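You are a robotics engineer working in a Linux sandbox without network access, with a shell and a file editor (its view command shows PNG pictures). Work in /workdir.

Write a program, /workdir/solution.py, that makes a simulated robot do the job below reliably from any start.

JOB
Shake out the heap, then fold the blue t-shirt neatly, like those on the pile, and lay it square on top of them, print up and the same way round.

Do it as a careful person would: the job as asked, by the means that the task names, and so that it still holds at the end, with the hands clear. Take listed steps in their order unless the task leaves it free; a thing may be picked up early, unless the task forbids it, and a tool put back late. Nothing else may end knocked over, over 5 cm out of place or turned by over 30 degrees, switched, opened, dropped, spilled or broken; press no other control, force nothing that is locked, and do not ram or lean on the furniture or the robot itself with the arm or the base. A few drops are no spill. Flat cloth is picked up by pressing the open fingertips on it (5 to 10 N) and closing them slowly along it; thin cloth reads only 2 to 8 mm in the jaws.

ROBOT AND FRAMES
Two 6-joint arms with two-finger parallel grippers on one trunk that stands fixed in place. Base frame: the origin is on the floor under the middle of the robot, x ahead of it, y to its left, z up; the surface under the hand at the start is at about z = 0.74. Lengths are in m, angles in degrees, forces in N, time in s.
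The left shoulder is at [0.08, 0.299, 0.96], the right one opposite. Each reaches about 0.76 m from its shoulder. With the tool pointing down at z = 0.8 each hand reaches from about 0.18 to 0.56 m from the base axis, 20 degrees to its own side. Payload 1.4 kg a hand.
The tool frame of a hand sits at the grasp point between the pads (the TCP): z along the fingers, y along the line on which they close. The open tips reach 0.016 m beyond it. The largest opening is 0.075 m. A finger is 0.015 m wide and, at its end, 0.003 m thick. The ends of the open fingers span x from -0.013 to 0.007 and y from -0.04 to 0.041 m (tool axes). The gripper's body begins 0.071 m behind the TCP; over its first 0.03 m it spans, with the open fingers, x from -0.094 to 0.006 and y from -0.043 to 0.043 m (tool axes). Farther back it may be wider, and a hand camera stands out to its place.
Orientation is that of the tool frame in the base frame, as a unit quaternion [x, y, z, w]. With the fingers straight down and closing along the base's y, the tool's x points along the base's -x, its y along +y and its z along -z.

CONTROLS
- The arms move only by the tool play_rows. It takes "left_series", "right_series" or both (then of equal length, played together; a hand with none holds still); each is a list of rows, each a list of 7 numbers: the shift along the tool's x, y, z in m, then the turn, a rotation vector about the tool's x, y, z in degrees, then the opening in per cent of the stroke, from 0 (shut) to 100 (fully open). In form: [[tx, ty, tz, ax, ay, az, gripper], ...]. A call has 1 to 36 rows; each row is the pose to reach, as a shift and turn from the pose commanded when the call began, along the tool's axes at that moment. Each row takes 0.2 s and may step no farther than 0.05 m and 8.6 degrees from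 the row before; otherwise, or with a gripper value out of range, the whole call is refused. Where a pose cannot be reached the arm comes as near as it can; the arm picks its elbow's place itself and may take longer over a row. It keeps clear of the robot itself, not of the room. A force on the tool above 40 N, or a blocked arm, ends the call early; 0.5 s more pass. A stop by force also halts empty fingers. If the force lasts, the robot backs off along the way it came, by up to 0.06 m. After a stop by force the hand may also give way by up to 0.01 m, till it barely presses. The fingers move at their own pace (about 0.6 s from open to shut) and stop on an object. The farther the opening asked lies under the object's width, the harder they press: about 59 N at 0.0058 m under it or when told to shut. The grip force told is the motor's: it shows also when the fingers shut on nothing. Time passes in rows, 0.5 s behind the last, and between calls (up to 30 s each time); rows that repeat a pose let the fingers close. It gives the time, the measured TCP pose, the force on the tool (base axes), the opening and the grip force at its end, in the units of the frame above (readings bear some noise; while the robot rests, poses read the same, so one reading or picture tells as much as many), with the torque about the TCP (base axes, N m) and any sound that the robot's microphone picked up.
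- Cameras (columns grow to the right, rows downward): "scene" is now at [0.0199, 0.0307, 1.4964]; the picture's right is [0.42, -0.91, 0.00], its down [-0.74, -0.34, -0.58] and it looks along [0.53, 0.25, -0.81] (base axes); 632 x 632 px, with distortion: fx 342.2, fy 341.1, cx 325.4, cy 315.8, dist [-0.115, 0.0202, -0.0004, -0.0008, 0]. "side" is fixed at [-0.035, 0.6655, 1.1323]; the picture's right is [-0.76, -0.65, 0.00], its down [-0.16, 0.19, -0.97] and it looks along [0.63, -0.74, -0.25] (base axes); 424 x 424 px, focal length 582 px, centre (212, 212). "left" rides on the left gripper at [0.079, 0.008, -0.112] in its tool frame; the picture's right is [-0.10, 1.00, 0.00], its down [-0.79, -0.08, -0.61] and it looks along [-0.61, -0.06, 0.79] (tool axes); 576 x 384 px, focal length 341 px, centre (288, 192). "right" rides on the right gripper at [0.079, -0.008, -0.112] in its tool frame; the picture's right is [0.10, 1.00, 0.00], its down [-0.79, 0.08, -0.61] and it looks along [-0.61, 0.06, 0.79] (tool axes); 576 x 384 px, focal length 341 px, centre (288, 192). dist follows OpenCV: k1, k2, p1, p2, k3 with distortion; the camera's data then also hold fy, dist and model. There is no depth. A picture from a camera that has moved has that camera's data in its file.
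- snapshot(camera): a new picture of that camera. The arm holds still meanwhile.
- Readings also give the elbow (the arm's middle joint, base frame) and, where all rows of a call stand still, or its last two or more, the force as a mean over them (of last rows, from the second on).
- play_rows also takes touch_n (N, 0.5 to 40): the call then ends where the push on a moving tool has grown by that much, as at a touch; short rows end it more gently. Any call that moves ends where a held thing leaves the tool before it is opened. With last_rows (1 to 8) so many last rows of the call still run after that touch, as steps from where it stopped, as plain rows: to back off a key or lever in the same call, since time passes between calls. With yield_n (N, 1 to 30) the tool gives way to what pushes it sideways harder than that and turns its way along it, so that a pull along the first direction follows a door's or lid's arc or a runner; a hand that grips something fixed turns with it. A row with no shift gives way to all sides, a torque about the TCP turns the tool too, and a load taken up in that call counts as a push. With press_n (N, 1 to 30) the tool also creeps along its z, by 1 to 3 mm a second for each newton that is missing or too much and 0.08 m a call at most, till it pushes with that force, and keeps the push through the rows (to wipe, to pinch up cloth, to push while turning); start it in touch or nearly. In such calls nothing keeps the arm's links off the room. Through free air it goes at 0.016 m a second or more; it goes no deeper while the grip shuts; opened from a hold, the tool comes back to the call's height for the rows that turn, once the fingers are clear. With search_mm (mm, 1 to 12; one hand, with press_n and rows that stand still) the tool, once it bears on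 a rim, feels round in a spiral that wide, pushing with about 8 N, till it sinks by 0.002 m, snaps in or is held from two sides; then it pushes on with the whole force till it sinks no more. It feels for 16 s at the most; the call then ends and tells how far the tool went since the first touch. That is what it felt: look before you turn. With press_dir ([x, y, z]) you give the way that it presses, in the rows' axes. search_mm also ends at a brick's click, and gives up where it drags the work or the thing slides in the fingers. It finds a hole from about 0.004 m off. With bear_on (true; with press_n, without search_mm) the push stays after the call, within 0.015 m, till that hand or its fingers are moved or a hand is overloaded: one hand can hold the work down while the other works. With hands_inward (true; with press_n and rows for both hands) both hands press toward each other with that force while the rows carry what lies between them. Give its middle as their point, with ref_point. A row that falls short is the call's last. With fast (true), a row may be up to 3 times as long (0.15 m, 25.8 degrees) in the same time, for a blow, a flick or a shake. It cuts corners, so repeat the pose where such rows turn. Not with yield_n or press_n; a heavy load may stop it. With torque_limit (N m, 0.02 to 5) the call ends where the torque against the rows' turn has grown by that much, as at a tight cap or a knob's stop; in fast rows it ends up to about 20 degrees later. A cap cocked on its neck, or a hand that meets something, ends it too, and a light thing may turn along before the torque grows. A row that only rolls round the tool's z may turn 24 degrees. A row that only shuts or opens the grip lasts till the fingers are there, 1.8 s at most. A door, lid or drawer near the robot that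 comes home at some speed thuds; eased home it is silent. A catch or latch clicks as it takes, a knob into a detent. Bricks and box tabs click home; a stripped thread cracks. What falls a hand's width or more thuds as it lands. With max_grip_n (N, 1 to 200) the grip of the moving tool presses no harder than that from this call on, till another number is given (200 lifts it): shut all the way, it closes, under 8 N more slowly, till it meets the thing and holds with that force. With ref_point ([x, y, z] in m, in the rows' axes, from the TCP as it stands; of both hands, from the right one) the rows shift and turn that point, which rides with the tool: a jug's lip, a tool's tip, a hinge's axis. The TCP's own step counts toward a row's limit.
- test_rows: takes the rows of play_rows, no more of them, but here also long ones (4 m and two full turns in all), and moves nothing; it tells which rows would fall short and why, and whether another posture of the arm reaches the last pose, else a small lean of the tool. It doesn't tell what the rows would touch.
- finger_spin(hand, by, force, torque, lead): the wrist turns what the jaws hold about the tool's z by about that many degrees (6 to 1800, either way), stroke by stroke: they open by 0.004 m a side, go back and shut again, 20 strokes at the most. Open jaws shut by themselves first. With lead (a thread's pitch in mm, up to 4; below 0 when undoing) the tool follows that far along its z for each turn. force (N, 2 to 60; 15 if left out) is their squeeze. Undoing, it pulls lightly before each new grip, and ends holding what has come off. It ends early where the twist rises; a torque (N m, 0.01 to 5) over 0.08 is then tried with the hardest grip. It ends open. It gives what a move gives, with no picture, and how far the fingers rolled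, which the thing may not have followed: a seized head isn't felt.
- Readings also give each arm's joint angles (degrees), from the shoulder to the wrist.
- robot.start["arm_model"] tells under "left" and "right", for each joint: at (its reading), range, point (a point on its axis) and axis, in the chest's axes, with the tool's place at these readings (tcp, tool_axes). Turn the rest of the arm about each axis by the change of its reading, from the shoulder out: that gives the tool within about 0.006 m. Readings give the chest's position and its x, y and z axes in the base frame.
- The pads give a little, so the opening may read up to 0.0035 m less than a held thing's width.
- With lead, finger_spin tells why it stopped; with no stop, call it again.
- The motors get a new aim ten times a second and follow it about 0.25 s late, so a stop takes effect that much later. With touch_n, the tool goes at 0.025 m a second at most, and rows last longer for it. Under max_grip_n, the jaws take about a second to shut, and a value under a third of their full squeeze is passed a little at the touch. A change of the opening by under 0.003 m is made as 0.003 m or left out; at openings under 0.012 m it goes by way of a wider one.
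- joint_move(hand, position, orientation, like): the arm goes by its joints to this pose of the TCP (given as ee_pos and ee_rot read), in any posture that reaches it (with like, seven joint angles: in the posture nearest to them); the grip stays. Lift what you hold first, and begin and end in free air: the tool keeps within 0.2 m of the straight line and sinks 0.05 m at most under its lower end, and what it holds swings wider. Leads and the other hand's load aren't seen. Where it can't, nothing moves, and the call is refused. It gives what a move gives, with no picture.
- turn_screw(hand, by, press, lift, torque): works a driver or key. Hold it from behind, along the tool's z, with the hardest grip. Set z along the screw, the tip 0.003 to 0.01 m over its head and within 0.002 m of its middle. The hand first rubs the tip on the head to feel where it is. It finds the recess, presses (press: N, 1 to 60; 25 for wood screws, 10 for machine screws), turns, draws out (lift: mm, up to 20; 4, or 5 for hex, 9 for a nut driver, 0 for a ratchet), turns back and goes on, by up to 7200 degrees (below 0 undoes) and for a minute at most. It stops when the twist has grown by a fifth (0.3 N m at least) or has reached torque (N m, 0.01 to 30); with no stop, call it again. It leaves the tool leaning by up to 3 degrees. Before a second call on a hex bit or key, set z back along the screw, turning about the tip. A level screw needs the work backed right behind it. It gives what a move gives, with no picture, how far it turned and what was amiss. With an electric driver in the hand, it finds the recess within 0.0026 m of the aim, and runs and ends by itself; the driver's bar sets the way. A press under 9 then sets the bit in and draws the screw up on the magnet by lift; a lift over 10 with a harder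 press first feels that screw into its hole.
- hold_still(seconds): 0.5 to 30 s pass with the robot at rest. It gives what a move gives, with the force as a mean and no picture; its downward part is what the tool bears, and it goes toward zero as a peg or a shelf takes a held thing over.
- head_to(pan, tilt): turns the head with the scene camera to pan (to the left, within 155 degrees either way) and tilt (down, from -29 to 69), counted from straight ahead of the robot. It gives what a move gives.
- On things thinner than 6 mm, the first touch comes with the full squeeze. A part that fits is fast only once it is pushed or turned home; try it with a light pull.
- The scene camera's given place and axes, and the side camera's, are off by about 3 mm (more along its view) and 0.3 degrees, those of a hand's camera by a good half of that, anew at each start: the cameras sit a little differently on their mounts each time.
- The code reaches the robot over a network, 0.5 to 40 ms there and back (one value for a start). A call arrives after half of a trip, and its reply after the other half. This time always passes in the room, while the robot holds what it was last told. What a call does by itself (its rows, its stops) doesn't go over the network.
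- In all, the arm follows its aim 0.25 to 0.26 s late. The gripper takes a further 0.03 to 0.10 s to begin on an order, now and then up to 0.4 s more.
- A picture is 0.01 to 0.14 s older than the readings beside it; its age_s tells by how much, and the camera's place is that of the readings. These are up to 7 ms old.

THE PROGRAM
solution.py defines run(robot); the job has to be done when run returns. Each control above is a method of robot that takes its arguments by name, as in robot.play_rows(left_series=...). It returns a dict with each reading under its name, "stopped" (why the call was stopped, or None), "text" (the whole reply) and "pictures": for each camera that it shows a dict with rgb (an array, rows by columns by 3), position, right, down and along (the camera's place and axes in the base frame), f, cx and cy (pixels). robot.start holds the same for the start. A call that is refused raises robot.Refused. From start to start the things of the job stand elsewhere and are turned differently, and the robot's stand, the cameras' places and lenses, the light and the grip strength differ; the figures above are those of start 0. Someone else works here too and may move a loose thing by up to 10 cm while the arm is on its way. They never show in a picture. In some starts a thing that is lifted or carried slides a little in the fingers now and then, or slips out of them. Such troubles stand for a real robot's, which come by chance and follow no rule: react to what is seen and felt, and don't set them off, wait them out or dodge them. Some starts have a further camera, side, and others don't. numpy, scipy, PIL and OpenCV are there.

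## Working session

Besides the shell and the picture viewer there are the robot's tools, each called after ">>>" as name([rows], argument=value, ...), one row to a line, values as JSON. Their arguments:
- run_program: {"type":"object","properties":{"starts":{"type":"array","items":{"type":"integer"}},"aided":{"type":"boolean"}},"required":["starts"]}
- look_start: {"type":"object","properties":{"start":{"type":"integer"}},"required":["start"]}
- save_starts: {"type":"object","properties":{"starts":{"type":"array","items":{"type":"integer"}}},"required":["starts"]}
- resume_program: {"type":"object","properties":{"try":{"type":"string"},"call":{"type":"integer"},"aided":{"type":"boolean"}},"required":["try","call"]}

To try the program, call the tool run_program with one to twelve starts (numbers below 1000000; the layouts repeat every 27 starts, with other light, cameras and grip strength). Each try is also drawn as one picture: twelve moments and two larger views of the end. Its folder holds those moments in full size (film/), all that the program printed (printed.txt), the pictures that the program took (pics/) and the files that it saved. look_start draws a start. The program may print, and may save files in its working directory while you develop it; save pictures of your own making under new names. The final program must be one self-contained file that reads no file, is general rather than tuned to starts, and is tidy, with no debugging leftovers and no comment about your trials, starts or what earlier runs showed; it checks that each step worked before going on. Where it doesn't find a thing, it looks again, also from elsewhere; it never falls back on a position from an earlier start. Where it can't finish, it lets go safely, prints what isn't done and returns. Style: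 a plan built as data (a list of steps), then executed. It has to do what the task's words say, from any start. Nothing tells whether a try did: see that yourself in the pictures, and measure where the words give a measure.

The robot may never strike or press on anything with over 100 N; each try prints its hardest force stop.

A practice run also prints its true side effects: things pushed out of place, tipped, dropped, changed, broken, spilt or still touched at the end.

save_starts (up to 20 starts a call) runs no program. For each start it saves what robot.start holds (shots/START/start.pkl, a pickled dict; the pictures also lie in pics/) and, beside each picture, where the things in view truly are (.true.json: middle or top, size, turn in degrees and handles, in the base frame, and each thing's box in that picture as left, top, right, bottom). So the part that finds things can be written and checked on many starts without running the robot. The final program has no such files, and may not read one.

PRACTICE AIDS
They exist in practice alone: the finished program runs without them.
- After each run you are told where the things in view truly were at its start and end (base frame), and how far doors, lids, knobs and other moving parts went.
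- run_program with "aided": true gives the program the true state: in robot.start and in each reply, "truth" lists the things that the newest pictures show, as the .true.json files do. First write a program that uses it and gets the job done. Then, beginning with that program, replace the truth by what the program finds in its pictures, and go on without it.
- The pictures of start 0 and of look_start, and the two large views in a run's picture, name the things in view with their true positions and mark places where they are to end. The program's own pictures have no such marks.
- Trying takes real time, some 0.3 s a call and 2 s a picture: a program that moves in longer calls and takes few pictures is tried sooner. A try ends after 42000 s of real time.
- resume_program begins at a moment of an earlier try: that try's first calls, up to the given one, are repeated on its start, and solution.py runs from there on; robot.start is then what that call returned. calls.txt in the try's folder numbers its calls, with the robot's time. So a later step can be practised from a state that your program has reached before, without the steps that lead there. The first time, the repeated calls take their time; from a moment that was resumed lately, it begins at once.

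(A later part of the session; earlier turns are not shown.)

```bash
cd /workdir; sed -n 381,723p dev/p3_job.py; cat dev/d_log.py dev/d_resume.py dev/d_tail.py dev/seen_now.py
```

```text
            raise Trouble("the shirt is not in sight")
        return template.follow(shirt, guess)[1]

    # ------------------------------------------------------------ checks: each returns what the next step needs, or nothing

    def sees_things(self):
        return self.table and (self.shirt or self.sun_due is not None)

    def lies_beside_pile(self):
        return self.shirt and self.sun_due is None and self.grips({"left": self.spot("left", SHOULDER["left"][:2])})

    def is_shaken(self):
        return self.shaken and self.lies_beside_pile()

    def shows_hem(self):
        if self.layings >= 5:
            return None
        return self.hem_grips(0.008 if self.layings else 0.0047 if self.cuff_grips() else 0.0065)

    def lies_flat(self):
        if self.shirt.sun is None and 0 < self.layings < 6 and self.shirt.area > 0.12:
            return NEAR_PART.fit(self.shirt, self.flat.angle)[1]
        return self.lies_on_back()

    def lies_on_back(self):
        shirt = self.shirt
        if not self.layings or shirt.sun_area < 0.005 or shirt.area < 0.11:
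            return None
        misfit, body = NEAR_PART.fit(shirt, self.flat.angle)
        collar = shirt.collar(body)
        log("  flat misfit %.4f area %.3f sun %.4f" % (misfit, shirt.area, shirt.sun_area), body.origin, body.angle, body.own(shirt.sun))  # DEV
        if collar is None or misfit > 0.007 or distance(body.own(shirt.sun), SUN) > 0.03 or distance(collar, shirt.sun) < 0.135:
            return None
        shoulder = Placing(shirt.sun, heading(shirt.sun - collar)).at((0.028 - SUN[0], -0.005 - CREASE))
        log("  shoulder depth %.3f" % shirt.depth(shoulder))  # DEV
        return (shoulder, body.at((LENGTH, -0.02 - CREASE))) if shirt.depth(shoulder) > -0.012 else None

    def has_one_side_in(self):
        shirt = self.shirt
        if shirt.sun is not None or not 0.12 < shirt.area < 0.155:
            return None
        misfit, body = ONE_SIDE.fit(shirt, self.face_down.angle)
        collar = shirt.collar(body)
        log("  one side misfit %.4f area %.3f" % (misfit, shirt.area), body.origin, body.angle, collar is not None and body.own(collar))  # DEV
        return body if misfit < 0.0056 and collar is not None and abs(body.own(collar)[1] + 0.004) < 0.02 else None

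    def is_strip(self):
        shirt = self.shirt
        middle, angle, size = shirt.box(self.strip.angle)
        strip = Placing(middle, angle).moved(-size[0] / 2, 0)
        collar = shirt.collar(strip)
        log("  strip", strip.origin, angle, size, "fill %.2f" % (shirt.area / size.prod()), collar is not None and strip.own(collar))  # DEV
        neat = np.all(np.abs(size - (LENGTH, STRIP_WIDTH)) < (0.025, 0.02)) and shirt.area > 0.88 * size.prod()
        return (strip, size[0]) if neat and shirt.sun is None and (collar is None or abs(strip.own(collar)[1]) < 0.028) else None

    def strip_is_near(self):
        found = self.is_strip()
        return found if found and distance(self.shoulders(found[0])["right"], SHOULDER["right"][:2]) < SHOULDER_REACH + 0.025 + 0.02 * self.draws else None

    def is_packet(self):
        shirt = self.shirt
        if shirt.sun_area < 0.0045:
            return None
        middle, angle, size = shirt.box(heading(shirt.points.mean(axis=0) - shirt.sun))
        packet = Placing(middle, angle)
        sticking_out = (np.abs(packet.own(shirt.outline)) - size / 2).max()
        log("  packet", middle, angle, size, "fill %.2f out %.3f" % (shirt.area / size.prod(), sticking_out), packet.own(shirt.sun))  # DEV
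        neat = np.all(np.abs(size - FOLDED) < 0.024) and shirt.area > 0.86 * size.prod() and sticking_out < 0.018
        return (packet, size) if neat and abs(packet.own(shirt.sun)[1]) < 0.022 else None

    def packet_points_away(self):
        found = self.is_packet()
        return found if found and abs(found[0].angle - PACKET_HEADING) < 20 else None

    def lies_on_pile(self):
        stack = self.sun_due is not None and not self.shirt and self.table.stack(self.view, PILE_TOP + 0.015)
        if not stack or stack.sun is None:
            return False
        pile = Placing(*self.table.pile)
        own = pile.own(stack.outline)
        log("  stack", own.min(axis=0) + FOLDED / 2, own.max(axis=0) - FOLDED / 2, "sun %.4f" % stack.sun_area, pile.own(stack.sun) - pile.own(self.sun_due))  # DEV
        return True

    # ------------------------------------------------------------ steps

    def survey(self, _):
        """Turns the head till it sees table, pile and shirt."""
        self.park()
        for pan, tilt in ((3, 55), (15, 50), (-15, 52), (0, 45), (0, 65)):
            self.robot.head_to(pan=pan, tilt=tilt)
            view = self.picture("survey")
            try:
                self.lay_out(Table(view))
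            except Trouble:
                continue
            if self.table.shirt(view, TABLE):
                return
        raise Trouble("the pile and the shirt are not both in sight")

    def fetch(self, _):
        """Lifts the shirt with the right hand, off the pile if it lies there, and puts it down in front of the robot."""
        if self.shirt:
            self.pinch({"right": self.spot("right", self.shirt.points.mean(axis=0))})
        else:
            self.shirt, pile = self.table.stack(self.view, PILE_TOP + 0.015), Placing(*self.table.pile)
            middle = pile.at(pile.own(self.shirt.points.mean(axis=0)).clip(-0.04, 0.04))
            self.pinch({"right": within_reach("right", middle, 0.62)}, level=PILE_TOP + 0.002)
        self.carry([{"right": self.arms.shifted("right", up=0.2)}]
                   + [{"right": facing("right", self.spreading.at((along, 0.12)), z, tilt)} for along, z, tilt in ((0.1, 1.3, 80), (0.3, 1.25, 80), (0.3, 0.79, 10))], speed=0.3)
        self.check_hold(["right"])
        self.release(["right"])
        self.sun_due, self.shaken, self.arms.pile_top = None, False, PILE_TOP

    def shake_out(self, _):
        """Lifts the heap by its near edge, shakes it and lays it down in a line."""
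        shirt = self.shirt
        self.pinch({"left": self.spot("left", shirt.tip_toward(heading(SHOULDER["left"][:2] / 2 - shirt.points.mean(axis=0))))})
        self.lay_line()
        self.shaken = True

    def spread(self, _):
        """Lays the shirt out by its cuffs, or else by two ends that lie far apart."""
        ends = self.cuff_grips()
        if not ends:
            self.pinch({"left": self.loose_end()})
            self.lay_line()
            LOG["tag"] = "line"  # DEV
            self.look()
            if not self.shirt:
                raise Trouble("the shirt is not in sight")
            ends = {hand: self.spot(hand, self.shirt.tip_toward(self.spreading.angle + turn)) for hand, turn in zip(HANDS, (0, 180))}
        if distance(*ends.values()) > 0.3:
            self.lay_across(ends)

    def turn_on_back(self, body):
        self.layings += 1
        self.turn_over(*body.at([(0.065, -0.185), (LENGTH, -0.15)]), self.flat.moved(0, 0.2), TURN_OVER)

    def fold_far_side(self, crease):
        """Lifts the shirt along a crease, so that the side beyond it falls behind, and lays it on its face."""
        self.turn_over(*crease, self.face_down.moved(0, CREASE), TURN_FOLDED)

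    def fold_near_side(self, body):
        """Takes the near cuff and hem corner, draws the shirt closer by them and turns that side over onto the back."""
        def stage(frame, own, height, bank):
            return along_crease({hand: frame.at(own[k]) - errors[hand][:2] for k, hand in enumerate(HANDS)}, frame.angle, height, bank)

        arms, shirt = self.arms, self.shirt
        points = {"left": self.spot("left", shirt.tip_toward(body.angle - 100)),
                  "right": self.spot("right", shirt.tip_near(body.at((LENGTH + 0.01, -HALF_WIDTH - 0.01))))}
        own = np.array([body.own(points[hand]) for hand in HANDS])
        log("  own", own.ravel())  # DEV
        own[1, 0] = max(own[1, 0], LENGTH - 0.018)
        errors = self.pinch_exactly(points, {"left": (body.angle, 5), "right": (body.angle + 180, 5)})
        goal = self.strip.moved(self.strip.own(body.origin)[0] / 2, max(0, 0.225 - self.strip.at(own[0])[0]))
        self.carry([{hand: at_height(arms.pose[hand], TABLE + 0.014) for hand in HANDS}, stage(goal, own, 0.018, -10),
                    stage(goal, own, (0.1, 0.018), -10), stage(goal, own + [[0, 0.02], [0, 0]], (0.09, 0.018), -10)], speed=0.15)
        far_edge = [body.own(shirt.inside_edges(body, along, 0.002)["left"])[1] for along in (0.1, 0.41)]
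        body = self.follow(shirt.template(body, (-1, -0.04)), goal.moved(0, -0.015))
        first = np.array([body.own((arms.position(hand) + errors[hand])[:2]) for hand in HANDS])
        flat = np.array([[first[0, 0], own[0, 1]], first[1]])
        last = flat * [1, -1] + np.outer(np.subtract(far_edge, STRIP_WIDTH), [0, 2]) + [[0.012, -0.006], [0.0, -0.012]]
        log("  drawn", body.origin, body.angle, first.ravel(), last.ravel())  # DEV
        self.carry([stage(body, (first + last) / 2 + cos * (first - last) / 2, 0.016 + np.array([1 if cos > 0 else sin, sin]) * (0.006 + 0.3 * (last - flat)[:, 1]), 12 * cos - 22)
                    for cos, sin in map(unit, range(30, 181, 30))], speed=0.15)
        self.catch_up()
        self.check_hold(HANDS)
        self.picture("draped")  # DEV
        self.brush_off(body.angle + 90, [(0.015, 0.012), (0.04, 0.02), (0.05, 0.06)])
        self.hem_toward, self.layings, self.draws, self.scoops = None, 0, 0, 0

    def draw_closer(self, found):
        """Swings the strip's upper end toward the robot, so that the right hand reaches its near shoulder."""
        def swung(point, turn):
            return to_base(pivot, turn, point - pivot)

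        strip, length = found
        self.draws += 1
        pivot, point, shoulder = strip.at((length - 0.08, 0)), self.shirt.inside_edges(strip, 0.075, 0.01)["right"], self.shoulders(strip)["right"]
        turn = next((turn for turn in range(3, 20) if swung(point, turn)[0] < 0.26
                     or distance(swung(shoulder, turn), SHOULDER["right"][:2]) < SHOULDER_REACH), 20)
        self.pinch_exactly({"left": point}, {"left": (strip.angle + 90, 5)})
        first = self.arms.pose["left"]
        last = first + [*(swung(point, turn + 2) - point), 0, turn, 0, 0]
        self.carry([{"left": at_height(pose, TABLE + 0.012)} for pose in (first, last, last)], speed=0.1)
        self.release(["left"], press=0.015)

    def fold_in_half(self, found):
        """Takes the shoulders, draws the strip taut by them and lays them on the corners of the hem."""
        arms, shirt, (strip, length) = self.arms, self.shirt, found
        angle, shoulders, draw = strip.angle, self.shoulders(strip), 0.05 * unit(strip.angle + 180)
        log("  shoulders", shoulders)  # DEV
        leans = {"left": (angle + 65, 25), "right": (angle + 100, 15)}
        last_errors = self.sight(self.grips(shirt.inside_edges(strip, length - 0.115, 0.03), leans))
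        errors = self.pinch_exactly(shoulders, {"left": (angle + 65, 3), "right": (angle + 122, 20)})
        first = {hand: arms.pose[hand] + [*draw, 0, 0, 0, 0] for hand in HANDS}
        self.carry([{hand: at_height(poses[hand], TABLE + 0.022 - errors[hand][2]) for hand in HANDS} for poses in (arms.pose, first)], speed=0.15)
        drawn = self.follow(shirt.template(strip, (0.185, -1)), strip.moved(-0.05, 0))
        hem = drawn.moved(length - 0.002, strip.own(sum(shirt.inside_edges(strip, length - 0.05, 0).values()) / 2)[1])
        held = {hand: (arms.position(hand) + errors[hand])[:2] for hand in HANDS}
        log("  hem", hem.origin, hem.angle, [hem.own(held[hand]) for hand in HANDS], [strip.own(shoulders[hand]) for hand in HANDS])  # DEV
        middle = (hem.own(sum(held.values()) / 2) + strip.own(sum(shoulders.values()) / 2))[1] / 2 - 0.003
        span = max(distance(*held.values()), distance(*shoulders.values())) + 0.008
        landing = {hand: hem.at((0.004 * SIDE[hand] - 0.02 - strip.own(shoulders[hand])[0], middle + SIDE[hand] * span / 2)) for hand in HANDS}
        last = {hand: np.array([*landing[hand] - last_errors[hand][:2], 0, *leans[hand], bank]) for hand, bank in zip(HANDS, (0, 30))}
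        self.carry([{hand: at_height(first[hand] + share * (last[hand] - first[hand]), TABLE + height - last_errors[hand][2]) for hand in HANDS}
                    for share, height in ((0.1, 0.1), (0.3, 0.16), (0.5, 0.17), (0.7, 0.135), (0.9, 0.07), (1, 0.022))], speed=0.2)
        self.catch_up()
        self.check_hold(HANDS)
        self.picture("draped")  # DEV
        self.brush_off(hem.angle, [(0.015, 0.008), (0.055, 0.014), (0.06, 0.06)])
        self.picture("draped")  # DEV
        self.comb(hem.moved(0.015, 0), 0.11, last_errors["left"])

    def turn_packet(self, found):
        """Draws the folded shirt round by a corner of its fold till the collar points away."""
        arms, (packet, size) = self.arms, found
        self.scoop({"left": packet.at((-size[0] / 2, size[1] / 2 - 0.04))}, {"left": packet.angle + 15}, 0.028)
        self.check_hold(["left"])
        start, pivot, turn = arms.pose["left"][:2], packet.at((-0.02, -0.115)), PACKET_HEADING - packet.angle
        self.carry([{"left": lying("left", to_base(pivot, share * turn, start - pivot), TABLE + 0.02, packet.angle + 15 + share * turn, SCOOP_BANK - 42 * share)}
                    for share in np.linspace(0, 1, 5)], speed=0.15)
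        self.picture("draped")  # DEV
        self.slip_out({"left": PACKET_HEADING + 180})

    def lay_on_pile(self, found):
        """Lifts the folded shirt by its sides, next to the collar, and draws it onto the pile."""
        def inward(frame):
            return {hand: frame.angle - 50 * SIDE[hand] for hand in HANDS}

        def stage(frame, z, laid, bank=SCOOP_BANK, lifted=1.0):
            """Poses that have the fold at a frame's origin and at height z, with a share of the shirt laid down."""
            poses = {}
            for hand, (length, out) in held.items():
                point = frame.at((length * laid - 0.02 * (1 - laid), out))
                error = self.expected_error(hand, point)
                point, height = within_reach(hand, point - error[:2]), z + 0.018 + (length - 0.01) * (1 - laid**1.4) - error[2]
                poses[hand] = lying(hand, point, height, inward(frame)[hand], bank)
                if far and hand == "right":  # stretched out, this hand holds its edge upright
                    poses[hand] = blend(poses[hand], facing(hand, point + 0.02 * laid * unit(frame.angle + 135), height + 0.06 * laid, 80 - 18 * laid) + [0, 0, 0, 12, 0, 15], lifted)
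            return poses

        arms, (packet, size) = self.arms, found
        start, goal = packet.moved(-size[0] / 2, 0), Placing(*self.table.pile).moved(0.004 - size[0] / 2, 0)
        corner = goal.at((size[0] - 0.06, -0.09))
        far = distance(corner, SHOULDER["right"][:2]) > 0.68
        goal.origin += (within_reach("right", corner) - corner).clip(-0.01, 0.01)
        tips = self.scoop(self.shirt.inside_edges(start, size[0] - 0.079 - 0.01 * self.scoops, 0), inward(start), 0.054 + 0.006 * self.scoops)
        self.picture("scooped")  # DEV
        if min(map(arms.width, HANDS)) < ALL_LAYERS - 0.0008 * self.scoops:
            self.scoops = min(self.scoops + 1, 3)
            self.slip_out({hand: start.angle + 90 * SIDE[hand] for hand in HANDS})
            raise Trouble("the fingers do not catch all layers")
        held = {hand: start.own(tips[hand]) for hand in HANDS}
        log("  held", held)  # DEV
        self.carry([stage(start, TABLE, laid, lifted=1 - laid) for laid in (1, 0.7, 0.4)] + [stage(start.moved(0.09, 0), PILE_TOP + 0.03, 0)], speed=0.2)
        self.picture("hanging")  # DEV
        self.side_look("hanging")  # DEV
        start, arms.pile_top, self.sun_due = start.moved(0.09, 0), PILE_TOP + 0.018, to_base(*self.table.pile, packet.own(self.shirt.sun))
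        self.carry([stage(start.toward(goal, share), PILE_TOP + 0.03, 0) for share in (0.33, 0.67, 0.9, 1, 1)], speed=0.2)
        self.check_hold(HANDS)
        self.picture("hanging")  # DEV
        self.carry([stage(goal, PILE_TOP + 0.012 * laid, laid, SCOOP_BANK + 12 * laid) for laid in np.linspace(0, 1, 7)], speed=0.18)
        self.catch_up(down=0.016)
        self.side_look("placed held")  # DEV
        self.picture("placed held")  # DEV
        for hand in HANDS: self.picture("placed held", hand)  # DEV
        self.slip_out({hand: goal.angle + 90 * SIDE[hand] for hand in HANDS})
        self.side_look("placed held")  # DEV

    def side_look(self, tag):  # DEV
        try: log_look(self.robot.snapshot(camera="side"), tag)  # DEV
        except self.robot.Refused: pass  # DEV

    def let_go(self):
        """Lowers whatever is held onto the table, opens the hands and takes them clear."""
        arms = self.arms
        for _ in range(4):
            try:
                empty = [hand for hand in HANDS if arms.opening[hand] < 10 and not arms.holds(hand)]
                if empty:
                    arms.play({hand: [(None, 50)] for hand in empty})
                holding = [hand for hand in HANDS if arms.holds(hand)]
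                if self.spreading and any(arms.pose[hand][2] > 0.82 for hand in holding):
                    self.carry([{hand: facing(hand, self.spreading.at((0.4 if hand == "left" else 0.12, 0.1)), 0.78) for hand in holding}], speed=0.3)
                if holding:
                    self.release(holding)
                    self.hem_toward = None
                return self.park()
            except (Trouble, self.robot.Refused):
                continue


# Each step: its name, its action, the check that shows it done, and how often it may be tried.
PLAN = [
    ("find the pile and the shirt", Job.survey, Job.sees_things, 3),
    ("bring the shirt in front of the robot", Job.fetch, Job.lies_beside_pile, 6),
    ("shake out the heap", Job.shake_out, Job.is_shaken, 8),
    ("spread the shirt", Job.spread, Job.shows_hem, 40),
    ("swing it out flat", Job.lay_by_hem, Job.lies_flat, 20),
    ("turn it on its back", Job.turn_on_back, Job.lies_on_back, 14),
    ("fold its far side in", Job.fold_far_side, Job.has_one_side_in, 12),
    ("fold its near side in", Job.fold_near_side, Job.is_strip, 10),
    ("draw it closer", Job.draw_closer, Job.strip_is_near, 12),
    ("fold it in half", Job.fold_in_half, Job.is_packet, 10),
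    ("turn it round", Job.turn_packet, Job.packet_points_away, 10),
    ("lay it on the pile", Job.lay_on_pile, Job.lies_on_pile, 8),
]
ON_TABLE = range(1, len(PLAN) - 1)


def next_step(job, tried):
    """The step that follows the last one whose result is in view, and what that one's check has found."""
    def check(step):
        return (step not in ON_TABLE or job.shirt and job.sun_due is None) and PLAN[step][2](job)

    step, found = next(((step + 1, found) for step in range(tried, -1, -1) if (found := check(step))), (0, None))
    if step == tried + 1 and step in ON_TABLE and (ahead := check(step)):
        return step + 1, ahead
    return step, found


def run(robot):
    robot = Counting(robot)  # DEV
    job, step, found, tries = Job(robot), 0, None, [0] * len(PLAN)
    while step < len(PLAN):
        name, action, _, most_tries = PLAN[step]
        if tries[step] == most_tries:
            print(f"Not done: {', '.join(name for name, *_ in PLAN[step:])}.")
            return
        tries[step] += 1
        log("STEP", name, "t", job.arms.reading["time"])  # DEV
        try:
            action(job, found)
        except (Trouble, robot.Refused) as trouble:
            print(f"Could not {name}: {trouble}.")
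            log("TROUBLE", trouble)  # DEV
        job.let_go()
        LOG["tag"] = TAGS[step]  # DEV
        if job.table:
            job.look()
        if step == 0 and robot.start["time"] > 0: step = resume(job)  # DEV
        step, found = next_step(job, step)
import time, pickle, json, traceback
np.set_printoptions(precision=3, suppress=True, linewidth=200, legacy="1.25")
LOG = {"t0": time.time(), "n": 0, "moves": [], "looks": [], "time": 0, "limit": 200, "step": ""}
def log(*a):
    if a[0] == "STEP": LOG["step"] = a[1]; LOG["fresh"] = 1
    with open("log.txt", "a") as f: print(*a, file=f)
class TimeUp(Exception): pass
class Counting:
    def __init__(s, r): s._r = r; s.start = r.start; s.Refused = r.Refused
    def __getattr__(s, name):
        def f(**kw):
            early = LOG["step"].startswith(("shake", "spread", "bring"))
            if LOG["time"] > LOG["limit"] + (0 if early else 60 if LOG["step"].startswith(("swing", "turn it on")) else 250) and LOG.pop("fresh", 0): raise TimeUp()
            LOG["fresh"] = 0
            o = getattr(s._r, name)(**kw); LOG["n"] += 1; LOG["last"] = o; LOG["time"] = o.get("time", LOG["time"])
            if name == "joint_move": log("  #%d joint_move" % LOG["n"], o["time"])
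            return o
        return f
def log_move(arms, paths, chunk):
    r = arms.reading
    s = f"  #{LOG['n']} t={r['time']} real={time.time()-LOG['t0']:.0f} rows={len(chunk)}" + (f" STOP={r['stopped']}" if r['stopped'] else "")
    gap = min(arm_gaps(row.get('left', arms.pose['left'])[None, :6], row.get('right', arms.pose['right'])[None, :6])[0, 0] for row in chunk)
    if gap < 0.06: s += f" gap={gap:.3f}"
    for h in paths:
        s += f"\n      {h[0]} {arms.pose[h][:3]} y{arms.pose[h][3]:.0f} t{arms.pose[h][4]:.0f} b{arms.pose[h][5]:.0f} err={((arms.position(h)-arms.pose[h][:3])*1000).round().astype(int)} F={np.round(r[h+'_wrist_force']).astype(int)} w={arms.width(h)*1000:.1f}"
    extra = [l for l in r['text'].split('\n') if not l.startswith(('left_', 'right_', 'time', 'chest', 'head', 'left joints allow', 'right joints allow'))]
    if extra: s += f"\n      TEXT {extra}"
    log(s)
    LOG["moves"].append(dict(n=LOG['n'], rows=chunk, r={k: v for k, v in r.items() if k not in ('pictures', 'arm_model')}))
    pickle.dump(LOG["moves"], open("moves.pkl", "wb"))
TAGS = ["heap", "heap", "laid", "laid", "flat", "flat", "one side", "strip", "strip", "packet", "packet", "final"]
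def log_look(reply, tag=""):
    tag = tag or LOG["tag"]
    t = [t for t in reply.get("truth", []) if t["name"] == "blue t-shirt"]
    log(f"  #{LOG['n']} LOOK {tag}", *([{k: v for k, v in t[0].items() if k not in ("name", "corners")}] if t else []))
    LOG["looks"].append(dict(n=LOG['n'], tag=tag, truth=reply.get("truth"), r={k: v for k, v in reply.items() if k not in ('pictures', 'text', 'arm_model', 'truth')}))
    pickle.dump(LOG["looks"], open("looks.pkl", "wb"))




def resume(job):
    LOG["limit"] = job.arms.reading["time"]; LOG["resumed"] = 1
    job.hem_toward, job.shaken, job.layings = job.flat.angle, True, 1
    for hand in HANDS: job.errors_seen[hand] += [np.array(e) for e in SEEN[hand]]
    return len(PLAN) - 2


_run = run
def run(robot):
    try: _run(robot)
    except TimeUp: log("TIME UP")
    except Exception: log(traceback.format_exc()); print("CRASH")
    log("END", LOG["time"])

SEEN = {'left': [[-0.0013, -0.0006, -0.003, 0.0044, -0.0034, -0.0175], [-0.0007, 0.0019, -0.01, 0.0068, -0.003, -0.0401], [0.0002, 0.0081, -0.007, -0.001, 0.0297, -0.0087]], 'right': [[0.0004, 0.0022, 0.0, -0.0029, -0.0066, 0.0122], [0.0002, 0.0045, -0.001, -0.0019, -0.0069, -0.0052]]}
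```

```bash
cd /workdir; ls runs | tail -30; for r in 034_start143 032_start142 030_start142; do echo == $r; tail -32 runs/$r/log.txt | cut -c1-220; done
```

```text
027_start108
027_start109
027_start110
027_start111
027_start112
027_start113
027_start114
027_start116
027_start121
027_start123
027_start124
027_start129
028_start135
028_start136
028_start137
028_start138
028_start139
028_start141
028_start142
028_start143
028_start144
028_start148
028_start151
028_start158
029_start142
030_start142
031_start142
032_start142
033_start143
034_start143
== 034_start143
      r [0.491 0.06  0.76 ] y-59 t0 b62 err=[ 1  4 -2] F=[ 5  4 -4] w=6.8
  #20 LOOK scooped {'centre': [0.458, 0.158, 0.755], 'top_z': 0.782, 'own_corners': [[0.598, 0.178, 0.743], [0.545, 0.066, 0.761], [0.411, 0.114, 0.763], [0.485, 0.193, 0.748]], 'lies_open': 0.29, 'neck': [0.557, 0.137, 
  held {'left': array([0.172, 0.096]), 'right': array([ 0.167, -0.088])}
  #21 t=249.3 real=389 rows=22
      l [0.46  0.272 1.008] y21 t0 b-62 err=[ -3  -4 -13] F=[-1 -3 -4] w=4.8
      r [0.401 0.097 0.998] y61 t80 b15 err=[1 7 2] F=[ 1  4 -4] w=6.8
  #22 LOOK hanging {'centre': [0.407, 0.178, 0.948], 'top_z': 1.043, 'own_corners': [[0.499, 0.229, 0.952], [0.426, 0.133, 1.036], [0.382, 0.112, 0.925], [0.41, 0.224, 0.969]], 'lies_open': 0.14, 'neck': [0.459, 0.179, 1
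  #23 LOOK hanging {'centre': [0.407, 0.177, 0.948], 'top_z': 1.042, 'own_corners': [[0.498, 0.229, 0.952], [0.425, 0.133, 1.035], [0.382, 0.111, 0.924], [0.409, 0.224, 0.969]], 'lies_open': 0.14, 'neck': [0.459, 0.179, 
  #24 t=252.7 real=439 rows=14
      l [ 0.541 -0.122  1.008] y72 t0 b-62 err=[-4  0  5] F=[-7  6 -3] w=4.8
      r [ 0.638 -0.279  0.998] y14 t80 b15 err=[-10  16   0] F=[-9  3  0] w=6.8
  #25 LOOK hanging {'centre': [0.562, -0.2, 0.949], 'top_z': 1.057, 'own_corners': [[0.607, -0.115, 0.982], [0.648, -0.225, 1.034], [0.572, -0.251, 0.92], [0.541, -0.172, 0.964]], 'lies_open': 0.15, 'neck': [0.614, -0.16
  #26 t=255.7 real=480 rows=12
      l [ 0.705 -0.021  0.828] y72 t0 b-74 err=[-6 -3  0] F=[-9  2  4] w=4.8
      r [ 0.778 -0.176  0.883] y22 t68 b15 err=[-10   6  -2] F=[-17  -1  -2] w=6.6
  #27 t=256.7 real=494 rows=2
      l [ 0.71  -0.018  0.812] y72 t0 b-74 err=[-5 -6 10] F=[-9  2  5] w=4.8
      r [ 0.788 -0.182  0.882] y16 t68 b15 err=[-10  12  -1] F=[-19  -1   0] w=6.6
  #28 LOOK placed held {'centre': [0.699, -0.135, 0.827], 'top_z': 0.928, 'own_corners': [[0.777, -0.022, 0.813], [0.802, -0.122, 0.901], [0.708, -0.199, 0.825], [0.682, -0.107, 0.802]], 'lies_open': 0.25, 'neck': [0.768
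  #29 LOOK placed held {'centre': [0.699, -0.135, 0.826], 'top_z': 0.928, 'own_corners': [[0.776, -0.022, 0.812], [0.802, -0.122, 0.9], [0.708, -0.199, 0.825], [0.682, -0.107, 0.802]], 'lies_open': 0.25, 'neck': [0.768, 
  #30 LOOK placed held {'centre': [0.699, -0.135, 0.826], 'top_z': 0.928, 'own_corners': [[0.777, -0.022, 0.812], [0.802, -0.122, 0.9], [0.709, -0.199, 0.825], [0.682, -0.107, 0.802]], 'lies_open': 0.25, 'neck': [0.768, 
  #31 LOOK placed held {'centre': [0.699, -0.135, 0.827], 'top_z': 0.928, 'own_corners': [[0.777, -0.022, 0.812], [0.803, -0.122, 0.9], [0.708, -0.199, 0.825], [0.682, -0.107, 0.802]], 'lies_open': 0.25, 'neck': [0.768, 
  #32 t=258.8 real=518 rows=7
      l [0.668 0.05  0.862] y72 t0 b-74 err=[  3   0 -17] F=[ 6 -3 -3] w=22.8
      r [ 0.83  -0.25   0.932] y4 t80 b15 err=[-4  9  0] F=[-13  -1   0] w=22.6
  #33 LOOK placed held {'centre': [0.692, -0.095, 0.807], 'top_z': 0.836, 'own_corners': [[0.756, 0.018, 0.8], [0.819, -0.061, 0.818], [0.708, -0.159, 0.817], [0.664, -0.065, 0.802]], 'lies_open': 0.29, 'neck': [0.761, -
  #34 t=261.1 real=530 rows=8
      l [0.17  0.55  0.965] y60 t5 b0 err=[17 -7  2] F=[-3 -4 -2] w=37.8
      r [ 0.17  -0.55   0.965] y-60 t5 b0 err=[  9 -12  -7] F=[-4  3 -2] w=37.6
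  #35 LOOK final {'centre': [0.692, -0.095, 0.808], 'top_z': 0.837, 'own_corners': [[0.756, 0.018, 0.8], [0.819, -0.061, 0.819], [0.708, -0.159, 0.817], [0.664, -0.065, 0.802]], 'lies_open': 0.29, 'neck': [0.761, -0.023,
  stack [-0.015  0.025] [0.021 0.076] sun 0.0056 [0.007 0.026]
END 261.1
== 032_start142
  #17 t=177.3 real=124 rows=11
      l [0.451 0.221 1.007] y22 t0 b-62 err=[  2  -1 -12] F=[ 0 -1 -3] w=7.5
      r [0.397 0.054 1.017] y-58 t0 b62 err=[0 8 0] F=[ 0  2 -4] w=7.0
  #18 LOOK hanging {'centre': [0.396, 0.15, 0.949], 'top_z': 1.03, 'own_corners': [[0.48, 0.172, 0.983], [0.435, 0.053, 1.005], [0.394, 0.133, 0.913], [0.374, 0.125, 0.945]], 'lies_open': 0.15, 'neck': [0.441, 0.12, 0.99
  #19 LOOK hanging {'centre': [0.394, 0.15, 0.948], 'top_z': 1.028, 'own_corners': [[0.479, 0.172, 0.982], [0.434, 0.052, 1.002], [0.392, 0.134, 0.912], [0.373, 0.125, 0.944]], 'lies_open': 0.15, 'neck': [0.44, 0.119, 0.
  #20 t=180.7 real=160 rows=14
      l [ 0.315 -0.215  1.007] y52 t0 b-62 err=[-2  1  5] F=[-2  6 -2] w=7.5
      r [ 0.36  -0.392  1.017] y-34 t6 b62 err=[-4  9 -1] F=[-2  9 -2] w=7.0
  #21 LOOK hanging {'centre': [0.303, -0.299, 0.967], 'top_z': 1.048, 'own_corners': [[0.359, -0.241, 1.002], [0.395, -0.372, 1.025], [0.31, -0.312, 0.929], [0.297, -0.325, 0.953]], 'lies_open': 0.15, 'neck': [0.359, -0.
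  #22 t=183.9 real=196 rows=13
      l [ 0.51  -0.176  0.827] y52 t0 b-76 err=[-7 -2  0] F=[-3  2  4] w=7.5
      r [ 0.556 -0.351  0.835] y-28 t0 b76 err=[-10   6  -3] F=[-8  8  2] w=7.0
  #23 t=184.7 real=206 rows=1
      l [ 0.517 -0.174  0.827] y52 t0 b-76 err=[-8 -9 11] F=[-5  2  4] w=7.5
      r [ 0.565 -0.357  0.835] y-28 t0 b76 err=[-3  6 -1] F=[-9 10  2] w=7.0
  #24 t=185.4 real=216 rows=1
      l [ 0.517 -0.174  0.809] y52 t0 b-76 err=[-8 -8  6] F=[-3  1  3] w=7.5
      r [ 0.565 -0.357  0.817] y-28 t0 b76 err=[-6  8  3] F=[-9  8  2] w=7.0
  #25 LOOK placed held {'centre': [0.461, -0.278, 0.812], 'top_z': 0.845, 'own_corners': [[0.547, -0.209, 0.8], [0.595, -0.337, 0.827], [0.441, -0.297, 0.806], [0.453, -0.304, 0.814]], 'lies_open': 0.26, 'neck': [0.553, 
  #26 LOOK placed held {'centre': [0.461, -0.278, 0.812], 'top_z': 0.844, 'own_corners': [[0.547, -0.209, 0.8], [0.595, -0.337, 0.827], [0.441, -0.297, 0.806], [0.453, -0.304, 0.813]], 'lies_open': 0.26, 'neck': [0.553, 
  #27 LOOK placed held {'centre': [0.461, -0.278, 0.812], 'top_z': 0.844, 'own_corners': [[0.547, -0.209, 0.8], [0.595, -0.337, 0.827], [0.441, -0.297, 0.806], [0.453, -0.304, 0.813]], 'lies_open': 0.26, 'neck': [0.553, 
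  #28 LOOK placed held {'centre': [0.461, -0.278, 0.812], 'top_z': 0.844, 'own_corners': [[0.547, -0.21, 0.8], [0.595, -0.337, 0.827], [0.441, -0.297, 0.806], [0.453, -0.304, 0.813]], 'lies_open': 0.26, 'neck': [0.553, -
  #29 t=187.4 real=241 rows=6
      l [ 0.501 -0.096  0.859] y52 t0 b-76 err=[  4  -1 -13] F=[ 3 -4 -1] w=22.5
      r [ 0.582 -0.435  0.867] y-34 t6 b76 err=[ -5   5 -16] F=[ 5 -8 -3] w=23.0
  #30 t=189.5 real=245 rows=8
      l [0.17  0.55  0.965] y60 t5 b0 err=[15  2 -2] F=[-2 -1 -2] w=37.5
      r [ 0.17  -0.55   0.965] y-60 t5 b0 err=[16 -1  0] F=[ 1 -4  2] w=37.7
  #31 LOOK final {'centre': [0.465, -0.279, 0.808], 'top_z': 0.839, 'own_corners': [[0.566, -0.219, 0.798], [0.603, -0.334, 0.812], [0.441, -0.298, 0.806], [0.453, -0.305, 0.813]], 'lies_open': 0.27, 'neck': [0.564, -0.2
  #32 LOOK final {'centre': [0.465, -0.279, 0.808], 'top_z': 0.839, 'own_corners': [[0.566, -0.219, 0.798], [0.603, -0.334, 0.812], [0.441, -0.298, 0.806], [0.453, -0.305, 0.813]], 'lies_open': 0.27, 'neck': [0.564, -0.2
  stack [-0.018 -0.019] [-0.005  0.018] sun 0.0063 [-0.    -0.007]
END 189.5
== 030_start142
  #17 t=175.4 real=119 rows=2
      l [0.553 0.188 0.756] y22 t0 b-62 err=[ 0 -7 -8] F=[ 8 -1 -4] w=7.7
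      r [0.502 0.02  0.764] y-58 t0 b62 err=[ 1  1 -6] F=[ 4  3 -5] w=7.0
  #18 LOOK hanging {'centre': [0.451, 0.123, 0.753], 'top_z': 0.778, 'own_corners': [[0.581, 0.13, 0.748], [0.541, 0.014, 0.755], [0.41, 0.121, 0.754], [0.443, 0.089, 0.76]], 'lies_open': 0.29, 'neck': [0.547, 0.079, 0.7
  #19 t=178.2 real=156 rows=11
      l [0.451 0.221 1.007] y22 t0 b-62 err=[  3   1 -11] F=[-1 -2 -2] w=7.5
      r [0.397 0.053 1.017] y-58 t0 b62 err=[0 9 1] F=[ 0  3 -3] w=7.0
  #20 LOOK hanging {'centre': [0.395, 0.151, 0.95], 'top_z': 1.031, 'own_corners': [[0.48, 0.173, 0.984], [0.434, 0.054, 1.006], [0.391, 0.133, 0.912], [0.372, 0.126, 0.947]], 'lies_open': 0.15, 'neck': [0.44, 0.121, 0.9
  #21 LOOK hanging {'centre': [0.393, 0.151, 0.949], 'top_z': 1.029, 'own_corners': [[0.479, 0.173, 0.983], [0.433, 0.054, 1.004], [0.389, 0.134, 0.911], [0.371, 0.126, 0.946]], 'lies_open': 0.15, 'neck': [0.44, 0.121, 0
  #22 t=181.7 real=195 rows=14
      l [ 0.315 -0.215  1.007] y52 t0 b-62 err=[-2  0  5] F=[-1  6 -1] w=7.5
      r [ 0.36  -0.392  1.017] y-34 t6 b62 err=[-4  7 -2] F=[-2  6 -2] w=7.0
  #23 LOOK hanging {'centre': [0.302, -0.301, 0.966], 'top_z': 1.046, 'own_corners': [[0.36, -0.242, 1.003], [0.395, -0.373, 1.025], [0.309, -0.315, 0.927], [0.297, -0.327, 0.953]], 'lies_open': 0.15, 'neck': [0.359, -0.
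  #24 t=184.9 real=240 rows=13
      l [ 0.51  -0.176  0.809] y52 t0 b-62 err=[-7 -1  5] F=[-5  4  2] w=7.5
      r [ 0.556 -0.351  0.817] y-28 t0 b62 err=[-8  6  0] F=[-9  8  1] w=7.0
  #25 t=185.7 real=249 rows=1
      l [ 0.516 -0.175  0.809] y52 t0 b-62 err=[-7 -7 14] F=[-4  2  3] w=7.5
      r [ 0.564 -0.357  0.817] y-28 t0 b62 err=[-2  6  3] F=[-10   8   2] w=7.0
  #26 LOOK placed held {'centre': [0.456, -0.281, 0.815], 'top_z': 0.854, 'own_corners': [[0.554, -0.208, 0.809], [0.595, -0.336, 0.827], [0.429, -0.303, 0.806], [0.444, -0.307, 0.812]], 'lies_open': 0.28, 'neck': [0.554
  #27 LOOK placed held {'centre': [0.456, -0.281, 0.815], 'top_z': 0.854, 'own_corners': [[0.554, -0.208, 0.809], [0.595, -0.336, 0.827], [0.429, -0.303, 0.806], [0.444, -0.307, 0.812]], 'lies_open': 0.28, 'neck': [0.554
  #28 LOOK placed held {'centre': [0.456, -0.28, 0.815], 'top_z': 0.854, 'own_corners': [[0.553, -0.208, 0.809], [0.595, -0.336, 0.827], [0.429, -0.303, 0.806], [0.444, -0.307, 0.812]], 'lies_open': 0.28, 'neck': [0.554,
  #29 t=187.3 real=269 rows=5
      l [ 0.454 -0.126  0.869] y52 t0 b-62 err=[ 5  0 -8] F=[ 5 -4  0] w=33.5
      r [ 0.526 -0.427  0.877] y-34 t0 b62 err=[ -4   1 -19] F=[ 6 -8 -2] w=34.0
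  #30 t=189.5 real=274 rows=8
      l [0.17  0.55  0.965] y60 t5 b0 err=[13  2 -1] F=[-2  0 -2] w=36.5
      r [ 0.17  -0.55   0.965] y-60 t5 b0 err=[13  0 -2] F=[ 2 -5  2] w=37.0
  #31 LOOK final {'centre': [0.457, -0.282, 0.808], 'top_z': 0.84, 'own_corners': [[0.559, -0.22, 0.801], [0.594, -0.336, 0.807], [0.429, -0.303, 0.806], [0.443, -0.308, 0.812]], 'lies_open': 0.28, 'neck': [0.558, -0.279
  #32 LOOK final {'centre': [0.457, -0.282, 0.808], 'top_z': 0.84, 'own_corners': [[0.559, -0.22, 0.801], [0.594, -0.336, 0.807], [0.429, -0.303, 0.806], [0.443, -0.308, 0.812]], 'lies_open': 0.28, 'neck': [0.558, -0.279
  stack [-0.019 -0.019] [-0.019  0.018] sun 0.0062 [-0.006 -0.009]
END 189.5
```

```bash
cd /workdir; grep -n "STEP\|station\|pile" runs/028_start143/log.txt | cut -c1-200; awk '/STEP fold its far/,/STEP fold its near/' runs/028_start143/log.txt | cut -c1-200 | head -70; ls runs/028_start143 runs/028_start143/film | head -50
```

```text
1:STEP find the pile and the shirt t 0.0
8:  station 0.3480000000000001 -0.04799999999999982 100.0 [-0.008  0.052  0.034  0.098  0.031 -0.001  0.1    0.292  0.108  0.408  0.014  0.067  0.409  0.121  0.36   0.007  0.357  0.026  0.502]
9:  station 0.3640000000000001 0.4480000000000006 -72.0 [ 0.049  0.053 -0.002  0.069  0.038  0.048  0.141  0.068  0.393  0.017  0.022  0.07   0.152  0.007  0.453]
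10:  station 0.3560000000000001 0.37600000000000056 -68.0 [ 0.071 -0.002  0.014  0.03   0.041  0.073  0.003  0.055 -0.001  0.433  0.059  0.32   0.39  -0.012]
11:  pile (array([ 0.704, -0.127]), 33.44755395410663)
14:STEP shake out the heap t 3.1
32:STEP spread the shirt t 25.0
82:STEP spread the shirt t 62.0
116:STEP swing it out flat t 84.8
146:STEP fold its far side in t 101.8
179:STEP fold its near side in t 120.2
278:STEP draw it closer t 162.0
297:STEP fold it in half t 171.7
342:STEP turn it round t 191.2
365:STEP lay it on the pile t 209.1
STEP fold its far side in t 101.8
  grips {'left': array([0.32 , 0.386]), 'right': array([ 0.406, -0.028])} {'left': array([  0.316,   0.385,   0.728, -77.687,   5.   ,   0.   ]), 'right': array([  0.403,  -0.031,   0.727, 102.313,   
  #51 t=105.3 real=1483 rows=13
      l [0.316 0.385 0.79 ] y-78 t5 b0 err=[2 3 5] F=[0 2 3] w=37.6
      r [ 0.403 -0.031  0.79 ] y102 t5 b0 err=[ 3  1 10] F=[1 1 2] w=37.6
  #52 LOOK sight {'centre': [0.456, 0.225, 0.745], 'top_z': 0.767, 'own_corners': [[0.37, -0.059, 0.742], [0.668, 0.04, 0.742], [0.578, 0.426, 0.743], [0.181, 0.274, 0.745]], 'lies_open': 0.89, 'neck'
  located [-1. -1. -3.] [ 0.3 -0.1 -1. ] cost 74 [400, 65, 0]
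  #53 LOOK sight {'centre': [0.456, 0.225, 0.745], 'top_z': 0.767, 'own_corners': [[0.37, -0.059, 0.742], [0.668, 0.04, 0.742], [0.578, 0.426, 0.743], [0.181, 0.274, 0.745]], 'lies_open': 0.89, 'neck'
  located [-1.  2. -0.] [ 0.1 -0.4  0.7] cost 6 [186, 0, 0]
  grips {'left': array([0.32 , 0.386]), 'right': array([ 0.406, -0.028])} {'left': array([  0.317,   0.385,   0.73 , -77.687,   5.   ,   0.   ]), 'right': array([  0.404,  -0.033,   0.727, 102.313,   
  #54 t=107.8 real=1507 rows=7
      l [0.317 0.385 0.73 ] y-78 t5 b0 err=[13  7 11] F=[-3 -1 10] w=3.2
      r [ 0.404 -0.033  0.727] y102 t5 b0 err=[ 3  3 16] F=[0 0 5] w=3.2
  #55 LOOK pinched {'centre': [0.456, 0.227, 0.745], 'top_z': 0.767, 'own_corners': [[0.389, -0.059, 0.744], [0.662, 0.027, 0.742], [0.579, 0.426, 0.743], [0.195, 0.296, 0.745]], 'lies_open': 0.87, 'n
  #56 LOOK pinched {'centre': [0.456, 0.227, 0.745], 'top_z': 0.767, 'own_corners': [[0.389, -0.059, 0.744], [0.662, 0.027, 0.742], [0.579, 0.426, 0.743], [0.195, 0.296, 0.745]], 'lies_open': 0.87, 'n
  #57 t=110.8 real=1554 rows=9
      l [0.185 0.27  1.125] y-32 t47 b15 err=[ 2 -8 -2] F=[ 2  0 -4] w=3.0
      r [ 0.341 -0.147  1.125] y112 t5 b-27 err=[-2  6 -8] F=[-2  1 -2] w=3.2
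  #58 LOOK draping {'centre': [0.246, 0.095, 1.0], 'top_z': 1.147, 'own_corners': [[0.343, -0.156, 1.086], [0.331, -0.122, 0.841], [0.185, 0.215, 0.774], [0.185, 0.199, 0.989]], 'lies_open': 0.13, 'ne
  #59 t=115.9 real=1634 rows=21
      l [0.543 0.419 0.752] y-68 t5 b15 err=[-7 -3  3] F=[-8 -3  2] w=3.0
      r [0.712 0.003 0.752] y112 t5 b-51 err=[-4  8 13] F=[-9 -4  4] w=3.2
  #60 t=117.4 real=1657 rows=4
      l [0.531 0.419 0.82 ] y-68 t5 b15 err=[ 3  0 -7] F=[-2 -1 -1] w=37.8
      r [ 0.681 -0.014  0.805] y112 t5 b-51 err=[ -5   6 -18] F=[ 7  4 -3] w=37.2
  #61 t=120.2 real=1668 rows=11
      l [0.17  0.55  0.965] y60 t5 b0 err=[ 1  5 -4] F=[1 4 0] w=37.8
      r [ 0.17  -0.55   0.965] y-60 t5 b0 err=[-5 -3 -1] F=[-3  3 -2] w=37.2
  #62 LOOK one side {'centre': [0.502, 0.19, 0.745], 'top_z': 0.776, 'own_corners': [[0.662, -0.024, 0.757], [0.469, -0.093, 0.742], [0.245, 0.221, 0.744], [0.435, 0.288, 0.751]], 'lies_open': 0.75, '
  collar 8.3 0.012538787066936605 -0.005999999999999894
  one side misfit 0.0030 area 0.137 [0.452 0.423] -69.25 [ 0.013 -0.006]
  collar 2.5 0.016920581549406163 -0.03599999999999992
  strip [0.383 0.39 ] -69.5 [0.478 0.357] fill 0.80 False
STEP fold its near side in t 120.2
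runs/028_start143:
calls.txt
film
film.png
log.txt
looks.pkl
moves.pkl
pics
printed.txt
solution.py

runs/028_start143/film:
00_0s.png
01_21s.png
02_40s.png
03_72s.png
04_90s.png
05_108s.png
06_131s.png
07_154s.png
08_172s.png
09_204s.png
10_221s.png
11_233s.png
```

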